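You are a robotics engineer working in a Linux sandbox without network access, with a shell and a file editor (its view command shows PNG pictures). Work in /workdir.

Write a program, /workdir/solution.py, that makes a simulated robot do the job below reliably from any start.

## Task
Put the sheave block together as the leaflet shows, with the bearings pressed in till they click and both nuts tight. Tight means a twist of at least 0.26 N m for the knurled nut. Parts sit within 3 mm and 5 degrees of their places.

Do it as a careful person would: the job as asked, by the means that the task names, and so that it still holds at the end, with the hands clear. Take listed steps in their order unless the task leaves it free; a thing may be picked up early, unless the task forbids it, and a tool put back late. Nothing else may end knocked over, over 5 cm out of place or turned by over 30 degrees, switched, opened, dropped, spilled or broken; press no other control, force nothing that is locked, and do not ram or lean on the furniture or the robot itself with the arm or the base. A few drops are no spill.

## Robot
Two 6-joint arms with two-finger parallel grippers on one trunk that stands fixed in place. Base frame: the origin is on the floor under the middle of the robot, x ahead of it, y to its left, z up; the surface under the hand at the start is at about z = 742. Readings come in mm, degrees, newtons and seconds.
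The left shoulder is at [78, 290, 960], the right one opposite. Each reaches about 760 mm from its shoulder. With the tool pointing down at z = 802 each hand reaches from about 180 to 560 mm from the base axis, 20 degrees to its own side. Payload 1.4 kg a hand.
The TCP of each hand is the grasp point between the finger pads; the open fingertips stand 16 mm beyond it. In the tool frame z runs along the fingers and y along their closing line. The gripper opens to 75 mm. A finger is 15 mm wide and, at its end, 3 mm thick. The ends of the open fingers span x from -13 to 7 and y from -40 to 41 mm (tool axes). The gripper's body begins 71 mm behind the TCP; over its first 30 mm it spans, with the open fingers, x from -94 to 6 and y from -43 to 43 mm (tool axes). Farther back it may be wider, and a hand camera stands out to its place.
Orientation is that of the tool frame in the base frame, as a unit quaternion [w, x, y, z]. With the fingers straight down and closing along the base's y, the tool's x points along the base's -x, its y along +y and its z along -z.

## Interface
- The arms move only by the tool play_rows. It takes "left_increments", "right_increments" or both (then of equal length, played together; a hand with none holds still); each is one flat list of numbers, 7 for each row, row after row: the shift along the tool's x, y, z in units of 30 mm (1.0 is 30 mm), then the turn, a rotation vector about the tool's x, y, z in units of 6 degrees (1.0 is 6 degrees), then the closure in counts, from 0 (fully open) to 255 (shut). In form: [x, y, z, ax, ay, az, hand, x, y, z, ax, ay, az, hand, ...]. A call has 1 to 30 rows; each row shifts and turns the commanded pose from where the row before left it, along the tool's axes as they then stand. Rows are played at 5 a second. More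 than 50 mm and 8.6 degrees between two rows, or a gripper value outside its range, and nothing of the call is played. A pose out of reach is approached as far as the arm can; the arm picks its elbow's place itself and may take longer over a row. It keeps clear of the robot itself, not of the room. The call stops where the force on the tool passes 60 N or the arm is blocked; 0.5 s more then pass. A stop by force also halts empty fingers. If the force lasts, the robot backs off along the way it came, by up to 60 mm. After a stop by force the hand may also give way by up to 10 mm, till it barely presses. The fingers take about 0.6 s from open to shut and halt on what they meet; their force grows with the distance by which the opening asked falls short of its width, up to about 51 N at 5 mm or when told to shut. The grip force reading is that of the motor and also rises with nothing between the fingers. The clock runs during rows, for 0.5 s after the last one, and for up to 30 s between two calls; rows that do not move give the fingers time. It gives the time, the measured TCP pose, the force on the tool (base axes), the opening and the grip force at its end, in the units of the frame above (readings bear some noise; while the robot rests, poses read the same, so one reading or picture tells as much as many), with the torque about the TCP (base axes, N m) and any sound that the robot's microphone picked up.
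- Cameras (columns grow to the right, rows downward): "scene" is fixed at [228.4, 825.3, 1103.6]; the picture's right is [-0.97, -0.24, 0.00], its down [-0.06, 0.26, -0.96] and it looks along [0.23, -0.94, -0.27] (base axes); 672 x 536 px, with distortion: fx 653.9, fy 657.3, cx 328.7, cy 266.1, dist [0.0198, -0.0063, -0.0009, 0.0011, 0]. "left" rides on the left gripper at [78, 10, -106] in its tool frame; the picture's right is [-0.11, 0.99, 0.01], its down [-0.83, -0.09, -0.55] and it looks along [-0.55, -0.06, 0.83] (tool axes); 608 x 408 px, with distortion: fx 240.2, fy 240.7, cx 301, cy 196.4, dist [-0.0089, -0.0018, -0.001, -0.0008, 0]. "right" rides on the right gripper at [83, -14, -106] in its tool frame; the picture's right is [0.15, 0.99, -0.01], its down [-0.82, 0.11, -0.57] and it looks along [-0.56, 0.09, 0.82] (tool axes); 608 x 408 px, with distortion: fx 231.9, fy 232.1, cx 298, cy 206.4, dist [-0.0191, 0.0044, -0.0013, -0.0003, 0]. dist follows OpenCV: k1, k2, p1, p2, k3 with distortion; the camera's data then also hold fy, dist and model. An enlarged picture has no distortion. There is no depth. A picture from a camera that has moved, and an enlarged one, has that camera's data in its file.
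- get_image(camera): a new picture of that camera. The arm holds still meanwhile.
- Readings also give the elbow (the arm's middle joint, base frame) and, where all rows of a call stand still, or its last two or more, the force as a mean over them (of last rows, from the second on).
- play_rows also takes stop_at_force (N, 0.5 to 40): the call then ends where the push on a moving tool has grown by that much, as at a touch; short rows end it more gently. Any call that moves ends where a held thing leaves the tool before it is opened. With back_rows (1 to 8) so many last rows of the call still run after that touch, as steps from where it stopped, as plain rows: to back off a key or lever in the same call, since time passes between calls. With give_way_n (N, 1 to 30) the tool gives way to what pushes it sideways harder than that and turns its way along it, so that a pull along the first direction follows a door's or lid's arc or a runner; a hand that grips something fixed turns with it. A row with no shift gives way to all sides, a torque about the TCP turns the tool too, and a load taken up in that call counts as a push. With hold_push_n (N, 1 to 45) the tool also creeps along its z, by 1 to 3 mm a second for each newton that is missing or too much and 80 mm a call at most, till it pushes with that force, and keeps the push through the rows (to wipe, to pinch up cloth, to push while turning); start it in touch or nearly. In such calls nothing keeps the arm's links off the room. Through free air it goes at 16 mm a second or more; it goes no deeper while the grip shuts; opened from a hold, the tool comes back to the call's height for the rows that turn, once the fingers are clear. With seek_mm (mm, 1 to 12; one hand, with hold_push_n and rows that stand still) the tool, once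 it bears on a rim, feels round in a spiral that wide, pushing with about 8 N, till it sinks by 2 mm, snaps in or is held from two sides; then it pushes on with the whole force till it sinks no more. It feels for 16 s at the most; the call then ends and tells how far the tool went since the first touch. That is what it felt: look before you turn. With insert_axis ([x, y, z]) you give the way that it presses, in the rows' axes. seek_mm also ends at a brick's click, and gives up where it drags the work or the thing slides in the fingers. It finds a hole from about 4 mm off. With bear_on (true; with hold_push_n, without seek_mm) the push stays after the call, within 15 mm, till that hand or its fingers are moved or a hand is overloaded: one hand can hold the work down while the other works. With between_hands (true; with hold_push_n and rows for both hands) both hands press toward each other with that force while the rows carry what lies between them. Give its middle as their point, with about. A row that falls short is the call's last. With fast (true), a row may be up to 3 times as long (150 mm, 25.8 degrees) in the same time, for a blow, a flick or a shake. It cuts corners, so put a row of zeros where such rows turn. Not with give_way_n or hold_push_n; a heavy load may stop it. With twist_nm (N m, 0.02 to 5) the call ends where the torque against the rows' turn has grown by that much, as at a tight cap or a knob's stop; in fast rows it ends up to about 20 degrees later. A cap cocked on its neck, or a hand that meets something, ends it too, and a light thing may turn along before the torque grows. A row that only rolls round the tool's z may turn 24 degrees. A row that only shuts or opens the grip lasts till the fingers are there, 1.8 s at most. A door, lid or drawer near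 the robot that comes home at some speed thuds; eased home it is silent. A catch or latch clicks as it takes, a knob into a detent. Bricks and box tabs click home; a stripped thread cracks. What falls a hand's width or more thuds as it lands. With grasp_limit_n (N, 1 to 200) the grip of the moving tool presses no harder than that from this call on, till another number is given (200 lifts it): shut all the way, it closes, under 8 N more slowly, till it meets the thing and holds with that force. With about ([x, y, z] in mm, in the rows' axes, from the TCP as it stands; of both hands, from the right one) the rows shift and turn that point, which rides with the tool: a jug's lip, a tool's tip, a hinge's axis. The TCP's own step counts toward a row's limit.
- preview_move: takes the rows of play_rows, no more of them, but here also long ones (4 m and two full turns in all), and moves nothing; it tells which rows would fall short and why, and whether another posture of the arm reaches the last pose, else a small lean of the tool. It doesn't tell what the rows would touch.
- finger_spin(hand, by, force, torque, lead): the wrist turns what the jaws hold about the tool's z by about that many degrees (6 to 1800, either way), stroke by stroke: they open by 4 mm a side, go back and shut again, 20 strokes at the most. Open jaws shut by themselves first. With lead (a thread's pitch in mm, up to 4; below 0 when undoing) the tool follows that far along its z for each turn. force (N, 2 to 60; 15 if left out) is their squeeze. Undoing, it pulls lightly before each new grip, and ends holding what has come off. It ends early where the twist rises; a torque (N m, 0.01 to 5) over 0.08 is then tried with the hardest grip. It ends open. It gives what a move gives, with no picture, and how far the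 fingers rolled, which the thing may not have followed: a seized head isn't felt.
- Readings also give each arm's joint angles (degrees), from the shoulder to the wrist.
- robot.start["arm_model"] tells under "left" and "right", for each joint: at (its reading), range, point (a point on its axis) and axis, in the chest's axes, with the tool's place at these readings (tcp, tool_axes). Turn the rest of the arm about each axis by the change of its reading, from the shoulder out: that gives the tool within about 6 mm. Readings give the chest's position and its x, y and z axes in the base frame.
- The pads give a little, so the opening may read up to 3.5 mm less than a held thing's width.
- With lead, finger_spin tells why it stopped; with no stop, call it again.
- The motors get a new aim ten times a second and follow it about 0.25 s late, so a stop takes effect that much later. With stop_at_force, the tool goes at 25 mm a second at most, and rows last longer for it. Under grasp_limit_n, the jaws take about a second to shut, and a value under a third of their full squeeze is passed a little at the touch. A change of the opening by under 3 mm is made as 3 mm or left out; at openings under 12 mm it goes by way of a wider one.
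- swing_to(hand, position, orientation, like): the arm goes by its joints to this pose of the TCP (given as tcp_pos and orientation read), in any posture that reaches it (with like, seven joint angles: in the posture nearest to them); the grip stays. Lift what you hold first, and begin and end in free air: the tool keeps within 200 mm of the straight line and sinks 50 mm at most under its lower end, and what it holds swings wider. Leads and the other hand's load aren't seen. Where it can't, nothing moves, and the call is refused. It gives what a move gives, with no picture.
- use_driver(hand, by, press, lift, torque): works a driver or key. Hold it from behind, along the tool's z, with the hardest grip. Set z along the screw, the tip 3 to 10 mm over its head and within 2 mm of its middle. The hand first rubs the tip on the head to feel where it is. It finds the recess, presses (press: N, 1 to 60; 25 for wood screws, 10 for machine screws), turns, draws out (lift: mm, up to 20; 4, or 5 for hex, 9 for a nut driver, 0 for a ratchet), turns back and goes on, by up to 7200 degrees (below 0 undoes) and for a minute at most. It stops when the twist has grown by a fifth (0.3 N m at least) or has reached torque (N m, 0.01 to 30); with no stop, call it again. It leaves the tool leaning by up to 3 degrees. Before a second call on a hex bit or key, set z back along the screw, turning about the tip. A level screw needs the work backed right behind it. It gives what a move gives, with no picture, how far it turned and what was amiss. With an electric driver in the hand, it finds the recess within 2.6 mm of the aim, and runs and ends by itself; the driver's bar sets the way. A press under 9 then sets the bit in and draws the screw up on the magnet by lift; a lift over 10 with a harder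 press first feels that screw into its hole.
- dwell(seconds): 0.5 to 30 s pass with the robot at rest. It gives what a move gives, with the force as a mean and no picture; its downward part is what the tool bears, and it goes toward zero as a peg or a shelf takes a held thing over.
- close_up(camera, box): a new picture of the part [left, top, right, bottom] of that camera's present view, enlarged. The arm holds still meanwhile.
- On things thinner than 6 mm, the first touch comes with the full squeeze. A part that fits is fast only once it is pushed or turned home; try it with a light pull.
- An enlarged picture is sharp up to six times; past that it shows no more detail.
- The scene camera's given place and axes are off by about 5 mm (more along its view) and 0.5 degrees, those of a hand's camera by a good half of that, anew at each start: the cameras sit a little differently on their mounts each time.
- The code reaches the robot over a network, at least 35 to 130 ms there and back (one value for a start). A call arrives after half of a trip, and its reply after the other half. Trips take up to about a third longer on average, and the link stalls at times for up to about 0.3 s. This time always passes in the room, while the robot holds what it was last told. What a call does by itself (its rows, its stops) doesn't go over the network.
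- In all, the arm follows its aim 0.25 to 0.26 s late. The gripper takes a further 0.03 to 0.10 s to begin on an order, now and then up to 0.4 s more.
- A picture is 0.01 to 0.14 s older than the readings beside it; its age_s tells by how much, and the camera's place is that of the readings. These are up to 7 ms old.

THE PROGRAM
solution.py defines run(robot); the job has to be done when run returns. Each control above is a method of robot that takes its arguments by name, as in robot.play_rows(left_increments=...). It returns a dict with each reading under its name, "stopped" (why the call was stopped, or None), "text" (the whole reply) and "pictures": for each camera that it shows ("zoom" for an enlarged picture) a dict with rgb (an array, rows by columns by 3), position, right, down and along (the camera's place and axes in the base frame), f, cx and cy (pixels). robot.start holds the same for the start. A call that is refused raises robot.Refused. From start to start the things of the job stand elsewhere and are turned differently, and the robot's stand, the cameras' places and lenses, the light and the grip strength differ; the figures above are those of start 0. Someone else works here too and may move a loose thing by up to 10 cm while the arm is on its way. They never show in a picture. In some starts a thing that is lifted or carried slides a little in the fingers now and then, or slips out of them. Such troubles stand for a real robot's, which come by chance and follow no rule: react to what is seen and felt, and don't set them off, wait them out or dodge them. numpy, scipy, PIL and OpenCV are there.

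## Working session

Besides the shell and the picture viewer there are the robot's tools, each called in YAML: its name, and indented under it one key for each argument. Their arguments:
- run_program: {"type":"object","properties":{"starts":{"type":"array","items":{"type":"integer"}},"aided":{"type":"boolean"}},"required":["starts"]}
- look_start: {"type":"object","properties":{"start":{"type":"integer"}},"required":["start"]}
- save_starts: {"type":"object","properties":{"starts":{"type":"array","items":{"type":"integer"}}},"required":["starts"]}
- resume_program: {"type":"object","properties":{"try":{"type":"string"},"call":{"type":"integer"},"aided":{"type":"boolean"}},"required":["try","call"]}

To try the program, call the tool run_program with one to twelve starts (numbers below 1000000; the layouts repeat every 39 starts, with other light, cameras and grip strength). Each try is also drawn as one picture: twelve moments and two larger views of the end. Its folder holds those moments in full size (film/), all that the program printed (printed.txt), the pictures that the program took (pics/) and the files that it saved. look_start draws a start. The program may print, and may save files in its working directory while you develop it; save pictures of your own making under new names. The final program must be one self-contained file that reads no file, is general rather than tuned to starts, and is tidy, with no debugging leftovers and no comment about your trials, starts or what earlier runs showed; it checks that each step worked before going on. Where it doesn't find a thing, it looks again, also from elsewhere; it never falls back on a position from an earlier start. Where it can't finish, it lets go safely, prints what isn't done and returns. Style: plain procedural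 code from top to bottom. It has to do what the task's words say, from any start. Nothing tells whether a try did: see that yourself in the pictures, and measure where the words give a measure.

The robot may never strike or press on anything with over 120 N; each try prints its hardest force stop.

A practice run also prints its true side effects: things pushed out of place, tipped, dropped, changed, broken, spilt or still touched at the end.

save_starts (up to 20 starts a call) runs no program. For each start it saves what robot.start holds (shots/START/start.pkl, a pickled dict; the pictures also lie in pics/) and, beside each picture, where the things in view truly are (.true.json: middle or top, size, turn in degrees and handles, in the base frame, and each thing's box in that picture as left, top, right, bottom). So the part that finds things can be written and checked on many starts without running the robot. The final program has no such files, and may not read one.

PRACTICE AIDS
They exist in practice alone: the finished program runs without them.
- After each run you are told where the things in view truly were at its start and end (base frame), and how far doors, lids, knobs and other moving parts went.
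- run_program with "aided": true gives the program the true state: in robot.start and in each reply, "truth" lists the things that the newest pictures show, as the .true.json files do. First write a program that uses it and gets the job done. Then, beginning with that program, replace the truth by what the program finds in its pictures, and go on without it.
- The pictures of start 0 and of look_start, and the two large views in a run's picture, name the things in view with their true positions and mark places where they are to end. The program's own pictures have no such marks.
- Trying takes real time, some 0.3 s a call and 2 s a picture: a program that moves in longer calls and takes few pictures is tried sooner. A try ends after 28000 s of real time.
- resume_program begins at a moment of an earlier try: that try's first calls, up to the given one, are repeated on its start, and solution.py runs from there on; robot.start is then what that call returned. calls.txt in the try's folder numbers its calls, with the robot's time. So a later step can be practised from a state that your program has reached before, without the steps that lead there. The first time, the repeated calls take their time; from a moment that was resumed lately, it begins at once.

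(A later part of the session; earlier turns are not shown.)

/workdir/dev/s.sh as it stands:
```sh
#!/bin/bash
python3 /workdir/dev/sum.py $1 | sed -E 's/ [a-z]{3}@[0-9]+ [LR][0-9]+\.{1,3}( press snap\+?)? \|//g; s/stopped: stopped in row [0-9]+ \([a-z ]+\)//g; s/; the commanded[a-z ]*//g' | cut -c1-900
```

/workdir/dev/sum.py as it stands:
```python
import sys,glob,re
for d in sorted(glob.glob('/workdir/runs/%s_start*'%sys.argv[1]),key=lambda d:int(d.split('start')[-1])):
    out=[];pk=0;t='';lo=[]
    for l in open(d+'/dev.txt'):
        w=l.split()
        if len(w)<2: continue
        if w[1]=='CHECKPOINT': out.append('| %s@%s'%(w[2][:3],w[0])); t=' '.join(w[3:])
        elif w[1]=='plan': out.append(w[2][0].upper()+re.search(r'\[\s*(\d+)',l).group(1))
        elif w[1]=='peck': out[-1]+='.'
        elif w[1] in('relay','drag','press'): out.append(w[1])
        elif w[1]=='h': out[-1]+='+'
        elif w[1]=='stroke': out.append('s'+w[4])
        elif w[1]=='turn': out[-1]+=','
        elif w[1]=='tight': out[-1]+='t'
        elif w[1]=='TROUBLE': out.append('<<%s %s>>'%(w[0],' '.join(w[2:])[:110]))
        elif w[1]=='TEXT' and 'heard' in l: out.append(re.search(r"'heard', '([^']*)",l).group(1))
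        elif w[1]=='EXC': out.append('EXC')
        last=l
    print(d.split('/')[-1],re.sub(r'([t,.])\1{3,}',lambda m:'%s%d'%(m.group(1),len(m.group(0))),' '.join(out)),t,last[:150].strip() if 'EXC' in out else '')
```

```bash
cd /workdir && dev/s.sh 039
```

```text
039_start234 | nut@583 L14. s23,10t183 | nut@944 R20. s23,10t182 t=1086 real=1583 mb=371 cpu=97 
039_start235 | nut@459 L14. s23,10t335 | nut@1028 R20. s23,9t416 t=1122 real=1695 mb=242 cpu=65 
039_start236 | she@265 R20 <<275 the right arm : the held thing left the tool>> R20. | was@653 L14.7 | nut@720 L14. s23,11t122 | nut@1000 R20. s23,11t305 t=1222 real=1539 mb=363 cpu=127 
039_start237 | spa@119 R31 <<125 the spacer is not where it was>> R31. | rol@417 relay R31. | nut@522 R31. s17,14t180 | nut@898 L31. s17,16t162 t=1147 real=1787 mb=244 cpu=87 
039_start269 | nut@579 L20. s23,10t199 | nut@953 L26. s19,13t184 t=1116 real=1579 mb=361 cpu=95 
039_start270 | nut@487 R14. s23,8t425 | nut@1161 L20. s23,11t191 t=1362 real=2089 mb=243 cpu=70 
039_start271 | nut@464 R20. s23,12t284 | nut@990 L20. s23,12t183 t=1151 real=1823 mb=243 cpu=66 
039_start272 | spa@144 L31 <<151 the spacer is not where it was>> L31.. | pil@420 drag L36. | cov@514 R36.5 | was@560 L31.8 | nut@633 L31. s17,13t212 | nut@1052 L40.. s19,14t126 t=1248 real=1938 mb=243 cpu=97 
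```

```bash
cd /workdir && cat final.sh && ./final.sh && wc solution.py && wc -l src/*.py && awk 'length>120' solution.py | wc -l && (python3 -m pyflakes solution.py 2>&1 | head -30)
```

```text
#!/bin/bash
# builds the final solution.py: the sources without their dev-only lines
cd /workdir
cat src/*.py | grep -v '#D$' > solution.py
python3 -m py_compile solution.py && ! grep -n "trace(\|checkpoint(" solution.py
 1847 11773 92345 solution.py
  376 src/10_core.py
   65 src/15_parts.py
   63 src/20_pics.py
  171 src/30_edges.py
  130 src/40_calib.py
  218 src/45_find.py
  152 src/50_plan.py
   75 src/55_look.py
  235 src/60_hands.py
  134 src/65_fasten.py
  105 src/70_survey.py
  154 src/80_steps.py
 1878 total
2
python3.13: No module named pyflakes
```

```bash
cd /workdir && cat src/65_fasten.py
```

```text
# ---------------------------------------------------------------- pressing and screwing
def press_once(job, bearing):
    """Presses on a bearing's flange with the fingertips, which hold its hub, till it clicks."""
    plan = plan_carry(job, bearing, bearing["pose"])
    if plan["cost"] == np.inf:
        raise Trouble("no hand can press on the bearing")
    arm, snaps = plan["arm"], job["snaps"]

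    def tips_at(height):
        tool = hand_pose(apply(job["plate"]["pose"] @ seat, height * UP), plan["put"], plan["tilt"])
        return tool @ make_pose(PINCH - FINGER_CORNER)

    seat, arm["grip"] = invert(job["plate"]["pose"]) @ bearing["pose"], 20
    travel(job, arm, raised(job, arm, tips_at(0)))
    must_see(job, arm, job["plate"])
    settle_at(job, arm, tips_at(24))
    peck(job, arm, tips_at(12), 8, 2)
    play(job, arm, [arm["aim"]] * 2, [0, 0], grasp_limit_n=25)
    rest, tips = arm["aim"], apply(tool_pose(arm), FINGER_CORNER)
    frame = turn("z", -arm["q"][0])  #D
    trace("press", arm["name"], plan["tilt"] / DEG, arm["gap"], frame @ (tips - bearing["pose"][:3, 3]))  #D
    step = pushing(arm, tips, 2.0)
    sink = jacobian(arm, arm["q"], tips)[:3] @ step
    try:
        for counts in np.array_split(np.linspace(1, min(18, LONGEST_LEAD / np.linalg.norm(sink)), 16), 4):
            if job["snaps"] == snaps and 9 < arm["gap"] < 17:
                play(job, arm, [rest + count * step for count in counts])
                trace(" ", frame @ (apply(tool_pose(arm), FINGER_CORNER) - tips), frame @ job["reply"][arm["name"] + "_ft_force"])  #D
        if job["snaps"] == snaps and 9 < arm["gap"] < 17:
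            axis = unit(sink) @ chain(arm, arm["aim"])[0][:3, :3]
            play(job, arm, [arm["aim"]] * 12, hold_push_n=45, insert_axis=axis.tolist())
            trace(" h", frame @ (apply(tool_pose(arm), FINGER_CORNER) - tips), frame @ job["reply"][arm["name"] + "_ft_force"])  #D
    except Trouble as trouble:
        print(f"While pressing a bearing in, {trouble}.")
    swing(job, arm, rest)
    let_go(job, arm, 32)


def press_home(job, bearing, snaps):
    for _ in range(4):
        if job["snaps"] == snaps:
            press_once(job, bearing)
    if job["snaps"] == snaps:
        raise Trouble("the bearing does not click")


def grips_nut(arm):
    return -4.5 < arm["gap"] - GRIPS["nut"][0] < 1.5


def tighten(job, arm, newtons):
    """Twists the nut on in small steps, while bearing down so that the plate stays; gives the hardest twist."""
    shut(job, arm, 200)
    tool, twists, angle = tool_pose(arm), [0.0], 0.0
    axle, push = make_pose(apply(tool, PINCH)), pushing(arm, apply(tool, PINCH), newtons)
    play(job, arm, [arm["q"] + share * push for share in (0.3, 0.7, 1)])
    while grips_nut(arm) and twists[-1] < NUT_TWIST and sum(twist > SEATED_TWIST for twist in twists) < 6:
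        if angle > FINE_STROKE and twists[-1] < SEATED_TWIST:
            break
        angle += min((NUT_TWIST + 0.1 - twists[-1]) * 1000 / JOINT_STIFFNESS[5], 2.3 * DEG)
        pose = axle @ make_pose(0, turn("z", -angle)) @ invert(axle) @ tool
        play(job, arm, [joints_for(arm, pose, arm["play"]) + push])
        twists.append(job["reply"][arm["name"] + "_moment"][2] * grips_nut(arm))
        trace("tight", twists[-1], job["reply"][arm["name"] + "_ft_force"], arm["gap"], hand_angles(tool_pose(arm))[0] / DEG)  #D
    play(job, arm, [arm["q"]] * 3, [0, 0, NUT_OPENING])
    return max(twists)


def turn_nut(job, arm, poses, squeeze):
    """One stroke with a light grip; it ends early if the nut holds it up."""
    for _ in range(4):                      # a light grip closes slowly
        if not grips_nut(arm):
            shut(job, arm, squeeze)
    if grips_nut(arm):
        with suppress(Trouble):
            play(job, arm, lead(arm, poses)[0], twist_nm=0.018 * squeeze)
    trace("turn", job["reply"][arm["name"] + "_moment"][2], job["reply"][arm["name"] + "_ft_force"], arm["gap"])  #D
    play(job, arm, [arm["q"]] * 2, [0, NUT_OPENING])


def roll_to(job, arm, nut, heading, tilt):
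    """Takes the open fingers round the nut, or over it if it is not between them."""
    if np.linalg.norm((apply(tool_pose(arm), PINCH) - nut["pose"][:3, 3])[:2]) > 7:
        return travel(job, arm, grip_pose(nut, nut["pose"], heading, tilt))
    gone = heading - hand_angles(tool_pose(arm))[0]
    headings = heading - np.sign(gone) * np.r_[np.arange(abs(gone), 4 * DEG, -18 * DEG), 3 * DEG, 0, 0]
    play(job, arm, lead(arm, [grip_pose(nut, nut["pose"], h, tilt) for h in headings])[0], fast=True)
    steady(job, arm)


def run_down(job, arm, nut, x, seat, tilt, headings):
    """Turns the nut with long, light strokes till it is near its seat."""
    heights, squeeze, per_turn = [height_on_post(job, arm, nut, x)], 7.0, 1 + 45 // len(headings)
    for _ in range(14 * per_turn):
        trace("height", heights[-1], squeeze)  #D
        stalled = len(heights) > per_turn and heights[-1 - per_turn] - heights[-1] < 0.4
        if heights[-1] < seat + (3.5 if stalled else 1.9):
            return
        roll_to(job, arm, nut, headings[0], tilt)
        low = shifted(nut["pose"], (-4 if heights[-1] > seat + 6 else -1) * UP)
        turn_nut(job, arm, [grip_pose(nut, low, heading, tilt) for heading in headings], squeeze)
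        squeeze = min(squeeze + 2 * bool(stalled), 22.0)
        heights.append(height_on_post(job, arm, nut, x))
    raise Trouble("the nut does not run down its thread")


def screw_down(job, nut, x, seat):
    """Runs the nut down its axle and tightens it."""
    on_plate = make_pose((x, 0, nut["pose"][2, 3] - job["plate"]["pose"][2, 3]))
    nut["pose"] = job["plate"]["pose"] @ make_pose((x, 0, seat))
    arm, tilt, headings = plan_stroke(job, nut)
    trace("stroke", arm["name"], tilt / DEG, len(headings))  #D
    nut["pose"], arm["grip"] = job["plate"]["pose"] @ on_plate, NUT_OPENING
    travel(job, arm, raised(job, arm, grip_pose(nut, nut["pose"], headings[0], tilt)))
    must_see(job, arm, job["plate"])
    nut["pose"] = job["plate"]["pose"] @ on_plate
    move(job, arm, grip_pose(nut, nut["pose"], headings[0], tilt), step=10)
    run_down(job, arm, nut, x, seat, tilt, headings)
    start_yaw, twists = yaw_of(job["plate"]["pose"]), []
    for _ in range(32):
        # The twist is read best with the hand in line with the arm. Pads that slip are set on other ribs.
        in_line = bearing_from(arm, nut["pose"][:3, 3]) + FINE_STROKE / 2
        heading = min(max(in_line, headings[-1] + FINE_STROKE), headings[0]) - len(twists) % 4 * 5 * DEG
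        roll_to(job, arm, nut, heading, tilt)
        plate_turn = abs(wrap(yaw_of(job["plate"]["pose"]) - start_yaw))
        twist = tighten(job, arm, 9 + min(plate_turn / DEG, 10))
        if height_on_post(job, arm, nut, x) < seat + 3 and twist > SEATED_TWIST:
            twists.append(twist)
            if max(twists) >= max(NUT_TWIST - 0.015 * (len(twists) - 1), LEAST_TWIST):
                return let_go(job, arm, NUT_OPENING)
        trace("height", nut["pose"][2, 3] - job["plate"]["pose"][2, 3], twist)  #D
    raise Trouble("the nut does not get tight")
```

```bash
cd /workdir && sed -n 1,560p solution.py
```

```text
"""Puts the sheave block together with two soft arms and their hand cameras.

Lengths are in mm and angles in radians, unless a name or a comment says otherwise.
A pose is a 4 x 4 matrix in the base frame. All that is known about the robot and
the work is kept in one dict, `job`, which every step reads and updates.
"""
from contextlib import suppress
from itertools import combinations, product

import cv2
import numpy as np
from scipy.linalg import block_diag
from scipy.spatial.transform import Rotation

DEG = np.pi / 180
UP = np.array([0.0, 0.0, 1.0])

# ---------------------------------------------------------------- the robot
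SHOULDER = np.array([60.0, 300.0, 960.0])   # on the first axis of the left arm
SHOULDER_OUT, UPPER_ARM, FOREARM, ELBOW_STEP, WRIST = 20.0, 264.0, 245.0, 60.0, 74.0
WRIST_TO_TCP = np.array([44.0, 0.0, 166.0])
JOINT_LOW = np.array([-100, -60, 20, -80, -70, -113]) * DEG    # ranges less a margin
JOINT_HIGH = np.array([100, 112, 153, 83, 70, 113]) * DEG
JOINT_LAG = np.array([0.3, 0.6, 0.55, 0.45, 0.4, 0.4]) * DEG   # first guess of the friction
JOINT_STIFFNESS = np.array([80, 80, 80, 10, 10, 10]) * 1000.0  # N mm per radian
TRUNK_FRONT, TRUNK_TOP, SHOULDER_ROOM = 195.0, 890.0, 150.0    # bounds for a hand's camera
FULL_GAP = 75.0
PINCH = np.array([2.0, 0.0, 11.0])          # the point of the pads that holds a part
# A finger from its tip back, in the tool frame: z, x of the back edge, thickness.
FINGER = [(16, -4.3, 2.5), (0, -18.5, 5.3), (-13, -26.2, 7.6), (-26, -33.8, 13), (-44, -70, 22),
          (-50, -96, 24), (-65, -96, 24)]
FINGER_FRONT = 7.1
FINGER_CORNER = np.array([6.1, 0.0, 16.0])  # the lowest point of a hand that leans forward
TABLE_GUESS = 742.0

# Errors of an arm: joint zeros (6), shift and turn of the camera (6) and of the arm's foot (6),
# sag for each N m at the shoulder, elbow and wrist (3), and play (1).
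ERROR_MEAN = np.r_[0, 0.4, np.zeros(14), -1.2, 0, 0.045, 0.03, 0.15, 0.12] * DEG
ERROR_SPREAD = np.r_[np.array([0.5, 0.6, 1, 2.5, 2.5, 2.5]) * DEG, 4, 2.5, 5, [0.2 * DEG] * 3,
                     10, 4, 4, np.array([0.3, 0.45, 0.01, 0.015, 0.03, 0.2, 0.04]) * DEG]
MOUNT_ERRORS, FOOT_ERRORS = slice(6, 12), slice(12, 18)
CAMERA_STRAY = np.array([0.3] * 3 + [0.07 * DEG] * 3)    # what these errors leave unexplained
EDGE_NOISE = 2.0                            # pixels; generous, as neighbours err alike


class Trouble(Exception):
    """A step did not work; its text says what was seen or felt."""


# ---------------------------------------------------------------- geometry
def turn(axis, angle):
    c, s = np.cos(angle), np.sin(angle)
    if axis == "x":
        return np.array([[1, 0, 0], [0, c, -s], [0, s, c]])
    if axis == "y":
        return np.array([[c, 0, s], [0, 1, 0], [-s, 0, c]])
    return np.array([[c, -s, 0], [s, c, 0], [0, 0, 1]])


def make_pose(position, rotation=None):
    pose = np.eye(4)
    pose[:3, 3] = position
    if rotation is not None:
        pose[:3, :3] = rotation
    return pose


def small_pose(six):
    return make_pose(six[:3], cv2.Rodrigues(np.array(six[3:6], float))[0])


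def six_of(pose):
    return np.r_[pose[:3, 3], Rotation.from_matrix(pose[:3, :3]).as_rotvec()]


def apply(pose, points):
    return np.asarray(points, float) @ pose[:3, :3].T + pose[:3, 3]


def invert(pose):
    return make_pose(-pose[:3, :3].T @ pose[:3, 3], pose[:3, :3].T)


def shifted(pose, shift):
    return make_pose(pose[:3, 3] + shift, pose[:3, :3])


def unit(vectors):
    return vectors / (np.linalg.norm(vectors, axis=-1, keepdims=True) + 1e-12)


def wrap(angle, period=2 * np.pi):
    return (angle + period / 2) % period - period / 2


def yaw_of(pose):
    return np.arctan2(pose[1, 0], pose[0, 0])


def hand_pose(point, heading, tilt):
    """The tool with its pinch at `point`, its pads upright, leaning by `tilt` toward `heading`."""
    rotation = turn("z", heading) @ turn("y", np.pi - tilt)
    return make_pose(point - rotation @ PINCH, rotation)


def hand_angles(pose):
    heading = np.arctan2(-pose[0, 1], pose[1, 1])
    along = turn("z", -heading) @ pose[:3, 2]
    return heading, np.arctan2(along[0], -along[2])


def hand_hulls(gap):
    """Corners of the convex pieces of the fingers and of the gripper's body, in the tool frame."""
    hulls = [[(x, y, z) for x in (-94, 7) for y in (-44, 44) for z in (-101, -60)]]
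    for side in (-1, 1):
        for piece in zip(FINGER, FINGER[1:]):
            hulls.append([(x, side * (gap / 2 + y), z) for z, back, thick in piece
                          for x in (back, FINGER_FRONT) for y in (0, thick)])
    return np.array(hulls, float)


# ---------------------------------------------------------------- kinematics
def chain(arm, q):
    """The tool's pose, a point on each joint's axis, and the axes."""
    r0 = turn("z", q[0])
    r1, r2, r3 = (r0 @ turn("y", pitch) for pitch in np.cumsum(q[1:4]))
    r5 = r3 @ turn("x", -q[4]) @ turn("z", -q[5])
    p1 = arm["base"] + SHOULDER_OUT * r0[:, 0]
    p2 = p1 + UPPER_ARM * r1[:, 2]
    p3 = p2 + FOREARM * r2[:, 2] - ELBOW_STEP * r2[:, 0]
    p4 = p3 + WRIST * r3[:, 2]
    return (make_pose(p4 + r5 @ WRIST_TO_TCP, r5), np.array([arm["base"], p1, p2, p3, p4, p4]),
            np.array([UP, r0[:, 1], r0[:, 1], r0[:, 1], -r3[:, 0], -r5[:, 2]]))


def jacobian(arm, q, point):
    _, points, axes = chain(arm, q)
    return np.vstack([np.cross(axes, point - points).T, axes.T])


def solve_joints(arm, pose):
    """The joints of a faultless arm at this pose; out of reach, the elbow is straight."""
    wrist = pose[:3, 3] - pose[:3, :3] @ WRIST_TO_TCP - arm["base"]
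    swivel = np.arctan2(wrist[1], wrist[0])
    rest = turn("z", -swivel) @ pose[:3, :3]
    pitch = np.arctan2(rest[0, 2], rest[2, 2]) % (2 * np.pi)
    sway = np.arcsin(np.clip(rest[1, 2], -1, 1))
    rest = (turn("y", pitch) @ turn("x", -sway)).T @ rest
    out = np.hypot(wrist[0], wrist[1]) - SHOULDER_OUT - WRIST * np.sin(pitch)
    up = wrist[2] - WRIST * np.cos(pitch)
    fore = np.hypot(FOREARM, ELBOW_STEP)
    cosine = np.clip((out**2 + up**2 - UPPER_ARM**2 - fore**2) / (2 * UPPER_ARM * fore), -1, 1)
    bend = np.arccos(cosine)
    shoulder = np.arctan2(out, up) - np.arctan2(fore * np.sin(bend), UPPER_ARM + fore * cosine)
    elbow = bend + np.arctan2(ELBOW_STEP, FOREARM)
    return np.array([swivel, shoulder, elbow, pitch - shoulder - elbow, sway, -yaw_of(rest)])


def joint_errors(arm, q, play, errors):
    """How far the links stand from what the motors read."""
    tool, points, axes = chain(arm, q)
    masses = np.array([0, 1.2, 1.0, 0.45, 0.4, 0.7])
    centres = np.vstack([(points[:5] + points[1:]) / 2, apply(tool, [-34, 0, -86])])
    carried = np.cumsum(masses[::-1])[::-1, None]
    lever = np.cumsum((masses[:, None] * centres)[::-1], axis=0)[::-1] - carried * points
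    load = 0.00981 * (lever[:, 0] * axes[:, 1] - lever[:, 1] * axes[:, 0])
    slack = errors[21] * np.array([1, 0.3, 0, 0, 0.4, 0.25])
    return errors[:6] + errors[[18, 18, 19, 20, 20, 20]] * load - slack * play


def foot_error(arm, errors):
    return make_pose(arm["base"]) @ small_pose(errors[FOOT_ERRORS]) @ make_pose(-arm["base"])


def true_pose(arm, q, play, errors):
    return foot_error(arm, errors) @ chain(arm, q + joint_errors(arm, q, play, errors))[0]


def tool_pose(arm):
    return true_pose(arm, arm["q"], arm["play"], arm["errors"])


def camera_mount(arm):
    return arm["mount"] @ small_pose(arm["errors"][MOUNT_ERRORS])


def joints_for(arm, pose, play=0.0):
    """The motor angles at which the tool truly has this pose."""
    q = solve_joints(arm, invert(foot_error(arm, arm["errors"])) @ pose)
    return q - joint_errors(arm, q - arm["errors"][:6], play, arm["errors"])


def joint_room(arm, pose):
    """The angle left before a joint ends or the hand meets the trunk; below zero it is out of reach."""
    q = solve_joints(arm, invert(foot_error(arm, arm["errors"])) @ pose) - arm["errors"][:6]
    eye = apply(chain(arm, q)[0], arm["mount"][:3, 3])
    free = min(max(eye[0] - TRUNK_FRONT, eye[2] - TRUNK_TOP),
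               np.linalg.norm((eye - arm["base"])[:2]) - SHOULDER_ROOM)
    return min(np.min(q - JOINT_LOW), np.min(JOINT_HIGH - q), 0.5 * DEG * free)


def elbow_at(arm, pose):
    return solve_joints(arm, invert(foot_error(arm, arm["errors"])) @ pose)[2] - arm["errors"][2]


def within_reach(arm, pose):
    """The pose, drawn toward the shoulder by up to 40 mm where the elbow would be too straight."""
    inward = -4 * unit((pose[:3, 3] - arm["base"]) * (1, 1, 0))
    for _ in range(10):
        if elbow_at(arm, pose) > 32 * DEG:
            break
        pose = shifted(pose, inward)
    return pose


def bearing_from(arm, point):
    return np.arctan2(point[1] - arm["base"][1], point[0] - arm["base"][0])


# ---------------------------------------------------------------- readings
def read_pose(reply, name):
    w, x, y, z = reply[name + "_orientation"]
    return make_pose(reply[name + "_tcp_pos"], Rotation.from_quat([x, y, z, w]).as_matrix())


def read_camera(picture):
    axes = np.array([picture["right"], picture["down"], picture["along"]]).T
    return make_pose(picture["position"], Rotation.from_matrix(axes).as_matrix())


def read_joints(arm, reply):
    """The joint angles, sharpened by the tool's pose, which is given more finely."""
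    a, side = reply[arm["name"] + "_joint angles"], arm["side"]
    q = np.array([-side * a[0], a[1], a[3], a[4], side * (a[5] - 90), side * a[6]]) * DEG
    tool, read = chain(arm, q)[0], read_pose(reply, arm["name"])
    miss = np.r_[read[:3, 3] - tool[:3, 3],
                 Rotation.from_matrix(read[:3, :3] @ tool[:3, :3].T).as_rotvec()]
    weight = np.array([0.01] * 3 + [1.0] * 3)
    rows = np.vstack([jacobian(arm, q, tool[:3, 3]) * weight[:, None], np.eye(6)])
    return q + np.linalg.lstsq(rows, np.r_[miss * weight, np.zeros(6)], rcond=None)[0]


def note_joints(arm, q):
    arm["play"], arm["q"] = np.clip(arm["play"] + (q - arm["q"]) / (0.15 * DEG), -1, 1), q
    if arm["held"]:
        arm["held"]["pose"] = tool_pose(arm) @ arm["hold"]


def take_readings(job, reply):
    for arm in job["arms"]:
        note_joints(arm, read_joints(arm, reply))
        arm["gap"] = reply[arm["name"] + "_finger_gap"]
    job["reply"] = reply
    job["snaps"] += "snap" in str(reply.get("heard"))


def new_job(robot):
    job = {"robot": robot, "arms": [], "table": TABLE_GUESS, "things": [], "clutter": np.zeros((0, 3)),
           "views": [], "stations": [], "links": [], "spots": [], "snaps": 0, "placed": None, "stale": False, "surveys": 0,
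           "todo": [(kind, list(posts), seat) for kind, posts, seat in STEPS]}
    for name, side in (("left", 1), ("right", -1)):
        arm = {"name": name, "side": side, "base": SHOULDER * [1, side, 1],
               "errors": ERROR_MEAN.copy(), "play": np.zeros(6), "lag": JOINT_LAG.copy(),
               "grip": FULL_GAP, "held": None, "blur": 0.04, "parked": False,
               "prior": (ERROR_MEAN.copy(), np.diag(ERROR_SPREAD**-2))}
        arm["q"] = arm["aim"] = read_joints(arm, robot.start)
        picture = robot.start["pictures"][name]
        arm["mount"] = invert(chain(arm, arm["q"])[0]) @ read_camera(picture)
        arm["lens"] = {"f": picture["f"], "centre": np.array([picture["cx"], picture["cy"]]),
                       "size": np.array(picture["rgb"].shape[1::-1])}
        job["arms"].append(arm)
    take_readings(job, robot.start)
    return job


# ---------------------------------------------------------------- moving
def command(job, arm, control, **arguments):
    try:
        take_readings(job, getattr(job["robot"], control)(**arguments))
    except job["robot"].Refused as refusal:
        raise Trouble(f"the {arm['name']} arm refused a move: {refusal}") from None
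    return job["reply"]


def swing(job, arm, q):
    """Goes by the joints; afterward the commanded pose is known exactly."""
    pose = chain(arm, q)[0]
    x, y, z, w = Rotation.from_matrix(pose[:3, :3]).as_quat().tolist()
    command(job, arm, "swing_to", hand=arm["name"], position=pose[:3, 3].tolist(), orientation=[w, x, y, z])
    arm["aim"] = q


def steady(job, arm):
    """Sets the commanded pose anew, as it strays a little with every call of rows."""
    swing(job, arm, arm["aim"])


def play(job, arm, aims, grips=None, **options):
    """Commands these motor angles and openings, one row for each, or more for a long step."""
    rows, last, pose = [], arm["aim"], chain(arm, arm["aim"])[0]
    for aim, grip in zip(aims, grips or [arm["grip"]] * len(aims)):
        step = six_of(invert(pose) @ chain(arm, aim)[0])
        count = max(np.linalg.norm(step[:3]) / 45, np.linalg.norm(step[3:]) / (8.2 * DEG))
        for q in np.linspace(last, aim, 2 + int(count / 3 if options.get("fast") else count))[1:]:
            before, pose = pose, chain(arm, q)[0]
            row = six_of(invert(before) @ pose) / np.repeat([30, 6 * DEG], 3)
            rows.append((np.r_[row, round(255 * (1 - min(grip, FULL_GAP) / FULL_GAP))], q, grip))
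        last = aim
    for first in range(0, len(rows), 30):
        numbers, joints, gaps = zip(*rows[first:first + 30])
        reply = command(job, arm, "play_rows", **{arm["name"] + "_increments": np.ravel(numbers).tolist()}, **options)
        arm["aim"], arm["grip"] = joints[-1], gaps[-1]
        if reply["stopped"] or "out of reach" in reply["text"]:
            swing(job, arm, arm["q"])
            raise Trouble(f"the {arm['name']} arm stopped: {reply['stopped'] or 'out of reach'}")


def shut(job, arm, squeeze):
    """Closes the fingers, with the motors aimed at where they stand so that the hand stays still."""
    play(job, arm, [arm["q"]] * 2, [0, 0], grasp_limit_n=squeeze)


def pushing(arm, point, newtons):
    """How far the motors have to aim past where they stand to press down on this point."""
    return -newtons * jacobian(arm, arm["q"], point)[2] / JOINT_STIFFNESS


def aim_for(arm, pose, way):
    """The motor aims that bring the tool and its load to this pose, each joint coming the given way."""
    q, weight = joints_for(arm, pose, way), WEIGHTS.get(arm["held"]["kind"], 0) if arm["held"] else 0
    return q + way * arm["lag"] + weight * jacobian(arm, q, apply(pose, PINCH))[2] / JOINT_STIFFNESS


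def lead(arm, poses):
    """Motor aims that take the tool through these poses, ahead of it by the joints' friction."""
    aims, last = [], arm["q"] - joints_for(arm, tool_pose(arm), arm["play"])
    last = last + joints_for(arm, tool_pose(arm))
    way = np.clip((arm["aim"] - arm["q"]) / arm["lag"], -1, 1)
    for pose in poses:
        q = joints_for(arm, pose)
        way = np.clip(way + (q - last) / (0.12 * DEG), -1, 1)
        aims.append(aim_for(arm, pose, way))
        last = q
    return aims, way


def line(start, end, step):
    """Poses along a straight line, at most `step` apart, which slow down toward the end."""
    first, last = (np.r_[apply(pose, PINCH), hand_angles(pose)] for pose in (start, end))
    change = last - first
    count = max(np.linalg.norm(change[:3]) / step, np.linalg.norm(change[3:]) / (7 * DEG))
    shares = np.linspace(0, 1, int(count) + 2)[1:]
    if count > 2:
        shares = np.r_[shares[:-1], 1 - 0.3 * shares[0], 1]
    sways = [Rotation.from_matrix(hand_pose(0, *v[3:])[:3, :3].T @ pose[:3, :3]).as_rotvec()
             for v, pose in ((first, start), (last, end))]
    poses = []
    for share in shares:
        v = first + share * change
        sway = small_pose(np.r_[0, 0, 0, sways[0] + share * (sways[1] - sways[0])])
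        poses.append(hand_pose(v[:3], v[3], v[4]) @ make_pose(PINCH) @ sway @ make_pose(-PINCH))
    return poses


def move(job, arm, *corners, step=30.0):
    """Moves through free air along straight lines, and learns the friction from the miss."""
    poses, before = [tool_pose(arm)], arm["q"]
    for corner in corners:
        poses += line(poses[-1], corner, step)
    aims, way = lead(arm, poses[1:])
    play(job, arm, [np.clip(aim, JOINT_LOW - 4 * DEG, JOINT_HIGH + 4 * DEG) for aim in aims + aims[-1:]])
    miss = np.clip(arm["q"] - joints_for(arm, poses[-1], way), -DEG, DEG)
    miss *= (np.abs(arm["q"] - before) > 2 * DEG) & (np.abs(way) == 1)
    arm["lag"] = np.clip(arm["lag"] - 0.1 * miss * way, 0.4 * JOINT_LAG, 3 * JOINT_LAG)


# ---------------------------------------------------------------- the parts
# Posts on the wall plate: place along the plate, radius, height of the top.
AXLES = [(-54.0, 4.0, 72.5), (54.0, 4.0, 72.5)]
MIDDLE_POST = [(0.0, 4.0, 55.5)]
END_POSTS = [(-94.0, 3.0, 55.5), (94.0, 3.0, 55.5)]
POSTS = AXLES + MIDDLE_POST + END_POSTS
PLATE_THICKNESS, BOARD_THICKNESS = 6.0, 8.0
THREAD_END = 54.0                           # a part can catch on the step there

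# A shape stands on z = 0. Drums: x, y, radius, bottom, top. Rings (holes and marks): x, y,
# radius, z. Slabs: half length, half width, bottom, top. Lines: their corners.
SHAPES = {
    "leaflet": {"lines": [[(0, -210, 3), (0, 210, 3), (148, 210, 262), (148, -210, 262), (0, -210, 3)]]},
    "stand": {"lines": [[(0, -210, 3), (0, 210, 3), (190, 210, 3), (42, 210, 262), (42, -210, 262),
                         (190, -210, 3), (0, -210, 3)],
                        [(8, -126, 3), (72, -126, 208)], [(8, 126, 3), (72, 126, 208)]]},
    "board": {"slabs": [(75, 50, 0, BOARD_THICKNESS)]},
    "plate": {"slabs": [(107.8, 41.8, 0, PLATE_THICKNESS)],
              "drums": [(x, 0, r, PLATE_THICKNESS, top - 1) for x, r, top in POSTS],
              "rings": [(x, y, 4.45, PLATE_THICKNESS) for x in (-92, 92) for y in (-29, 29)]},
    "cover": {"slabs": [(106, 17, 0, 4)], "rings": [(x, 0, r + 0.3, 4) for x, r, _ in POSTS]},
    "spacer": {"drums": [(0, 0, 9, 0.35, 9.65)], "rings": [(0, 0, 4.3, 10)]},
    "sheave": {"drums": [(0, 0, 28.85, 0.2, 2.1), (0, 0, 28.85, 15.9, 17.8)], "rings": [(0, 0, 11.05, 18)],
               "cores": [(0, 0, 24, 0, 18)]},
    "bearing": {"drums": [(0, 0, 11, 0.9, 10.5), (0, 0, 13, 10.5, 12), (0, 0, 7, 12, 16)],
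                "rings": [(0, 0, 4.15, 16), (0, 0, 10.8, 12)]},
    "pillar": {"drums": [(0, 0, 9, 0.3, 44.7)], "rings": [(0, 0, 4.2, 45)]},
    "roller": {"drums": [(0, 0, 6.93, 0.3, 44.7)], "rings": [(0, 0, 3.3, 45)]},
    "washer": {"drums": [(0, 0, 12, 0.2, 2.5)], "rings": [(0, 0, 4.25, 3), (0, 0, 11.55, 3)]},
    "nut": {"drums": [(0, 0, 15.9, 0.3, 13.7)], "rings": [(0, 0, 4.25, 14)]},
}
CLEAREST_LEVEL = {"leaflet": 3, "stand": 3, "plate": 4.5, "bearing": 14}    # seen from above; others: the top
# Heights over the table at which a thing may stand; others stand on the table or the peg board.
RESTS = {"plate": (0,), "board": (0,), "cover": (0, 12), "washer": (0, BOARD_THICKNESS, 16)}
# How a part is held: its width between the pads, and the pinch's height over its foot.
GRIPS = {"spacer": (18, 8.5), "sheave": (58, 14), "bearing": (26, 11), "pillar": (18, 38),
         "roller": (14, 38), "cover": (34, 3), "washer": (24, 3), "nut": (32, 9), "post": (8, 20)}
WEIGHTS = {"cover": 2.2, "sheave": 0.7, "pillar": 0.5, "nut": 0.4, "bearing": 0.3}     # N; others are light

# The leaflet's steps: the kind of part, its posts, and the height of its foot when it is home.
STEPS = [("spacer", AXLES, 6), ("sheave", AXLES, 16), ("bearing", AXLES, 25), ("spacer", AXLES, 41),
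         ("pillar", MIDDLE_POST, 6), ("roller", END_POSTS, 6), ("cover", MIDDLE_POST, 51),
         ("washer", AXLES, 55), ("nut", AXLES, 58)]
RELEASE = {"bearing": 7, "washer": 4, "nut": 6}     # let go this far over the seat; others 1
SLACK = {"bearing": 4.0}                    # it may be seen this far over the seat; others 2.5
LONGEST_LEAD = 185.0                        # of the command over the tool; more counts as blocked
EASY_REACH, LONGEST_SLIDE = 545.0, 42.0     # a plate that lies farther off is drawn in by this
NUT_TWIST, LEAST_TWIST = 0.52, 0.41         # N m as read; about 0.1 of it is the joints' friction
SEATED_TWIST = 0.25                         # N m as read; a free nut takes far less
NUT_OPENING, FINE_STROKE = 52.0, 44 * DEG
MAP_CORNER, MAP_SIZE = np.array([170.0, -960.0]), np.array([720.0, 1920.0])    # where parts are sought
# Lookouts: bearing outward from the shoulder, reach, height, tilt and roll, in degrees and mm.
# The first ones pass over the stands, whose places are not known by then.
PARKED = (50, 272, 1055, 20, 0)
HIGH_LOOKOUTS = [(-50, 330, 1050, 19, 35), (-15, 290, 1047, 17, 10), (30, 310, 1047, 18, -15)]
LOW_LOOKOUTS = [(50, 430, 930, 8, 0), (40, 290, 950, 0, -30), (0, 240, 960, 0, 0), (0, 390, 930, 5, 0),
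                (-33, 450, 930, 10, 25), (-55, 290, 950, 0, 45)]
FIRST_LOOKOUTS = [HIGH_LOOKOUTS[0], (-45, 400, 1050, 30, -20), (-25, 250, 1047, 25, -45), HIGH_LOOKOUTS[1],
                  (0, 350, 1050, 30, 50), HIGH_LOOKOUTS[2], (10, 240, 1055, 20, 0), PARKED]
SURE, POSSIBLE = 0.6, 0.5                   # shares of a thing's edges that the lookouts show
ATTEMPTS = 8                                # for each part
CARRY_HEIGHT = 88.0                         # of a carried part's foot, over the table
TILTS = np.array([14, 20, 7, 26, 0, 31, 36, 40, 44, 47, 52]) * DEG     # of the hand, the best first


# ---------------------------------------------------------------- pictures
def project(view, points):
    local = apply(invert(view["camera"]), points)
    return view["f"] * local[..., :2] / np.maximum(local[..., 2:], 1.0) + view["centre"]


def scale_of(view, pose):
    """Pixels for each mm at this pose."""
    return view["f"] / max(apply(invert(view["camera"]), pose[:3, 3])[2], 50)


def take_picture(job, arm, box=None):
    """A picture of the hand's camera, free of distortion; with a box, that part enlarged."""
    if box is None:
        picture = job["robot"].get_image(camera=arm["name"])["pictures"][arm["name"]]
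    else:
        reply = job["robot"].close_up(camera=arm["name"], box=[float(side) for side in box])
        picture = reply["pictures"]["zoom"]
    tool = read_camera(picture) @ invert(arm["mount"])
    if np.linalg.norm((tool - chain(arm, arm["q"])[0])[:3, 3]) > 0.3:      # the arm has crept on
        note_joints(arm, solve_joints(arm, tool))
    f, cx, cy = picture["f"], picture["cx"] - 0.5, picture["cy"] - 0.5
    rgb, filled = picture["rgb"], np.broadcast_to(np.uint8(1), picture["rgb"].shape[:2])
    if box is None and picture.get("dist") is not None:
        lenses = [np.array([[f, 0, cx], [0, fy, cy], [0, 0, 1]]) for fy in (picture["fy"], f)]
        rgb, filled = (cv2.undistort(image, lenses[0], np.array(picture["dist"], float), None, lenses[1])
                       for image in (rgb, 255 * filled))
        filled //= 255
    view = {"rgb": rgb, "filled": filled, "f": f, "centre": np.array([cx, cy]),
            "arm": arm, "q": arm["q"], "play": arm["play"], "gap": arm["gap"]}
    place_view(view)
    return view


def place_view(view):
    """Works out where the camera stood and which pixels the hand leaves free."""
    arm, free = view["arm"], view["filled"].copy()
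    view["tool"] = true_pose(arm, view["q"], view["play"], arm["errors"])
    view["camera"] = view["tool"] @ camera_mount(arm)
    for corners in hand_hulls(view["gap"]):
        pixels = project(view, apply(view["tool"], corners))
        cv2.fillConvexPoly(free, cv2.convexHull(np.round(pixels).astype(np.int32)), 0)
    margin = 3 + 2 * int(view["f"] * arm["blur"])
    view["free"] = cv2.erode(free, np.ones((margin, margin), np.uint8))


def wide_view(arm, tool):
    """What the hand's camera would take in with the tool at this pose."""
    return dict(arm["lens"], camera=tool @ camera_mount(arm))


def zoom_on(job, arm, points, margin):
    """An enlarged picture that holds these points with a margin (mm) round them."""
    wide = wide_view(arm, tool_pose(arm))
    points = np.atleast_2d(points)
    pixels, size = np.clip(project(wide, points), 0, wide["size"]), wide["size"]
    pad = margin * wide["f"] / np.linalg.norm(points - wide["camera"][:3, 3], axis=1).mean()
    half = size * np.clip(np.max((np.ptp(pixels, axis=0) + 2 * pad) / size), 1 / 6, 0.8) / 2
    middle = np.clip((pixels.min(axis=0) + pixels.max(axis=0)) / 2, half, size - half)
    return take_picture(job, arm, np.r_[middle - half, middle + half])


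# ---------------------------------------------------------------- fitting shapes to edges
def line_samples(start, end, spacing):
    start, end = np.array(start, float), np.array(end, float)
    count = int(np.linalg.norm(end - start) / spacing)
    points = start + (np.arange(count)[:, None] + 0.5) / max(count, 1) * (end - start)
    return np.c_[points, np.tile(unit(end - start), (count, 1))]


def ring_samples(x, y, radius, z, spacing):
    angles = np.linspace(0, 2 * np.pi, max(10, int(2 * np.pi * radius / spacing)), endpoint=False)
    c, s = np.cos(angles), np.sin(angles)
    return np.c_[x + radius * c, y + radius * s, z + 0 * c, -s, c, 0 * c]


def shape_edges(shape, eye, spacing):
    """Points on a shape's edges and outlines as seen from `eye`, each with the edge's direction."""
    samples = [ring_samples(*ring, spacing) for ring in shape.get("rings", [])]
    for corners in shape.get("lines", []):
        samples += [line_samples(*ends, spacing) for ends in zip(corners, corners[1:])]
    for x, y, radius, bottom, top in shape.get("drums", []):
        samples += [ring_samples(x, y, radius, z, spacing) for z in (bottom, top)]
        toward = np.arctan2(eye[1] - y, eye[0] - x)
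        spread = np.arccos(min(1.0, radius / (np.hypot(eye[0] - x, eye[1] - y) + 1e-9)))
        for angle in (toward - spread, toward + spread):
            side = x + radius * np.cos(angle), y + radius * np.sin(angle)
            samples.append(line_samples((*side, bottom), (*side, top), spacing))
    for x, y, bottom, top in shape.get("slabs", []):
        corners = [(x, y), (-x, y), (-x, -y), (x, -y)]
        samples += [line_samples((*corners[k - 1], z), (*corners[k], z), 2 * spacing)
                    for k in range(4) for z in (bottom, top)]
    return np.vstack(samples)


def hidden_by(thing, starts, ends, margin):
    """Whether each straight line passes through the thing, grown by `margin`."""
    local, shape = invert(thing["pose"]), thing["shape"]
    starts = apply(local, starts)
    rays = apply(local, ends) - starts + 1e-9

    def within(axis, low, high):
        limits = (np.array([[low - margin], [high + margin]]) - starts[:, axis]) / rays[:, axis]
        return np.sort(limits, axis=0)

    spans = [[within(0, -x, x), within(1, -y, y), within(2, bottom, top)]
             for x, y, bottom, top in shape.get("slabs", [])]
    square = np.sum(rays[:, :2] ** 2, axis=1)
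    for x, y, radius, bottom, top in shape.get("drums", []) + shape.get("cores", []):
        offset = starts[:, :2] - (x, y)
        nearest = -np.sum(offset * rays[:, :2], axis=1) / square
        depth = nearest**2 - (np.sum(offset**2, axis=1) - (radius + margin) ** 2) / square
        spans.append([nearest + np.outer([-1, 1], np.sqrt(np.maximum(depth, 0))), within(2, bottom, top)])
    hidden = np.zeros(len(starts), bool)
    for span in map(np.array, spans):
        hidden |= np.maximum(span[:, 0].max(axis=0), 0) < np.minimum(span[:, 1].min(axis=0), 1)
    return hidden
```

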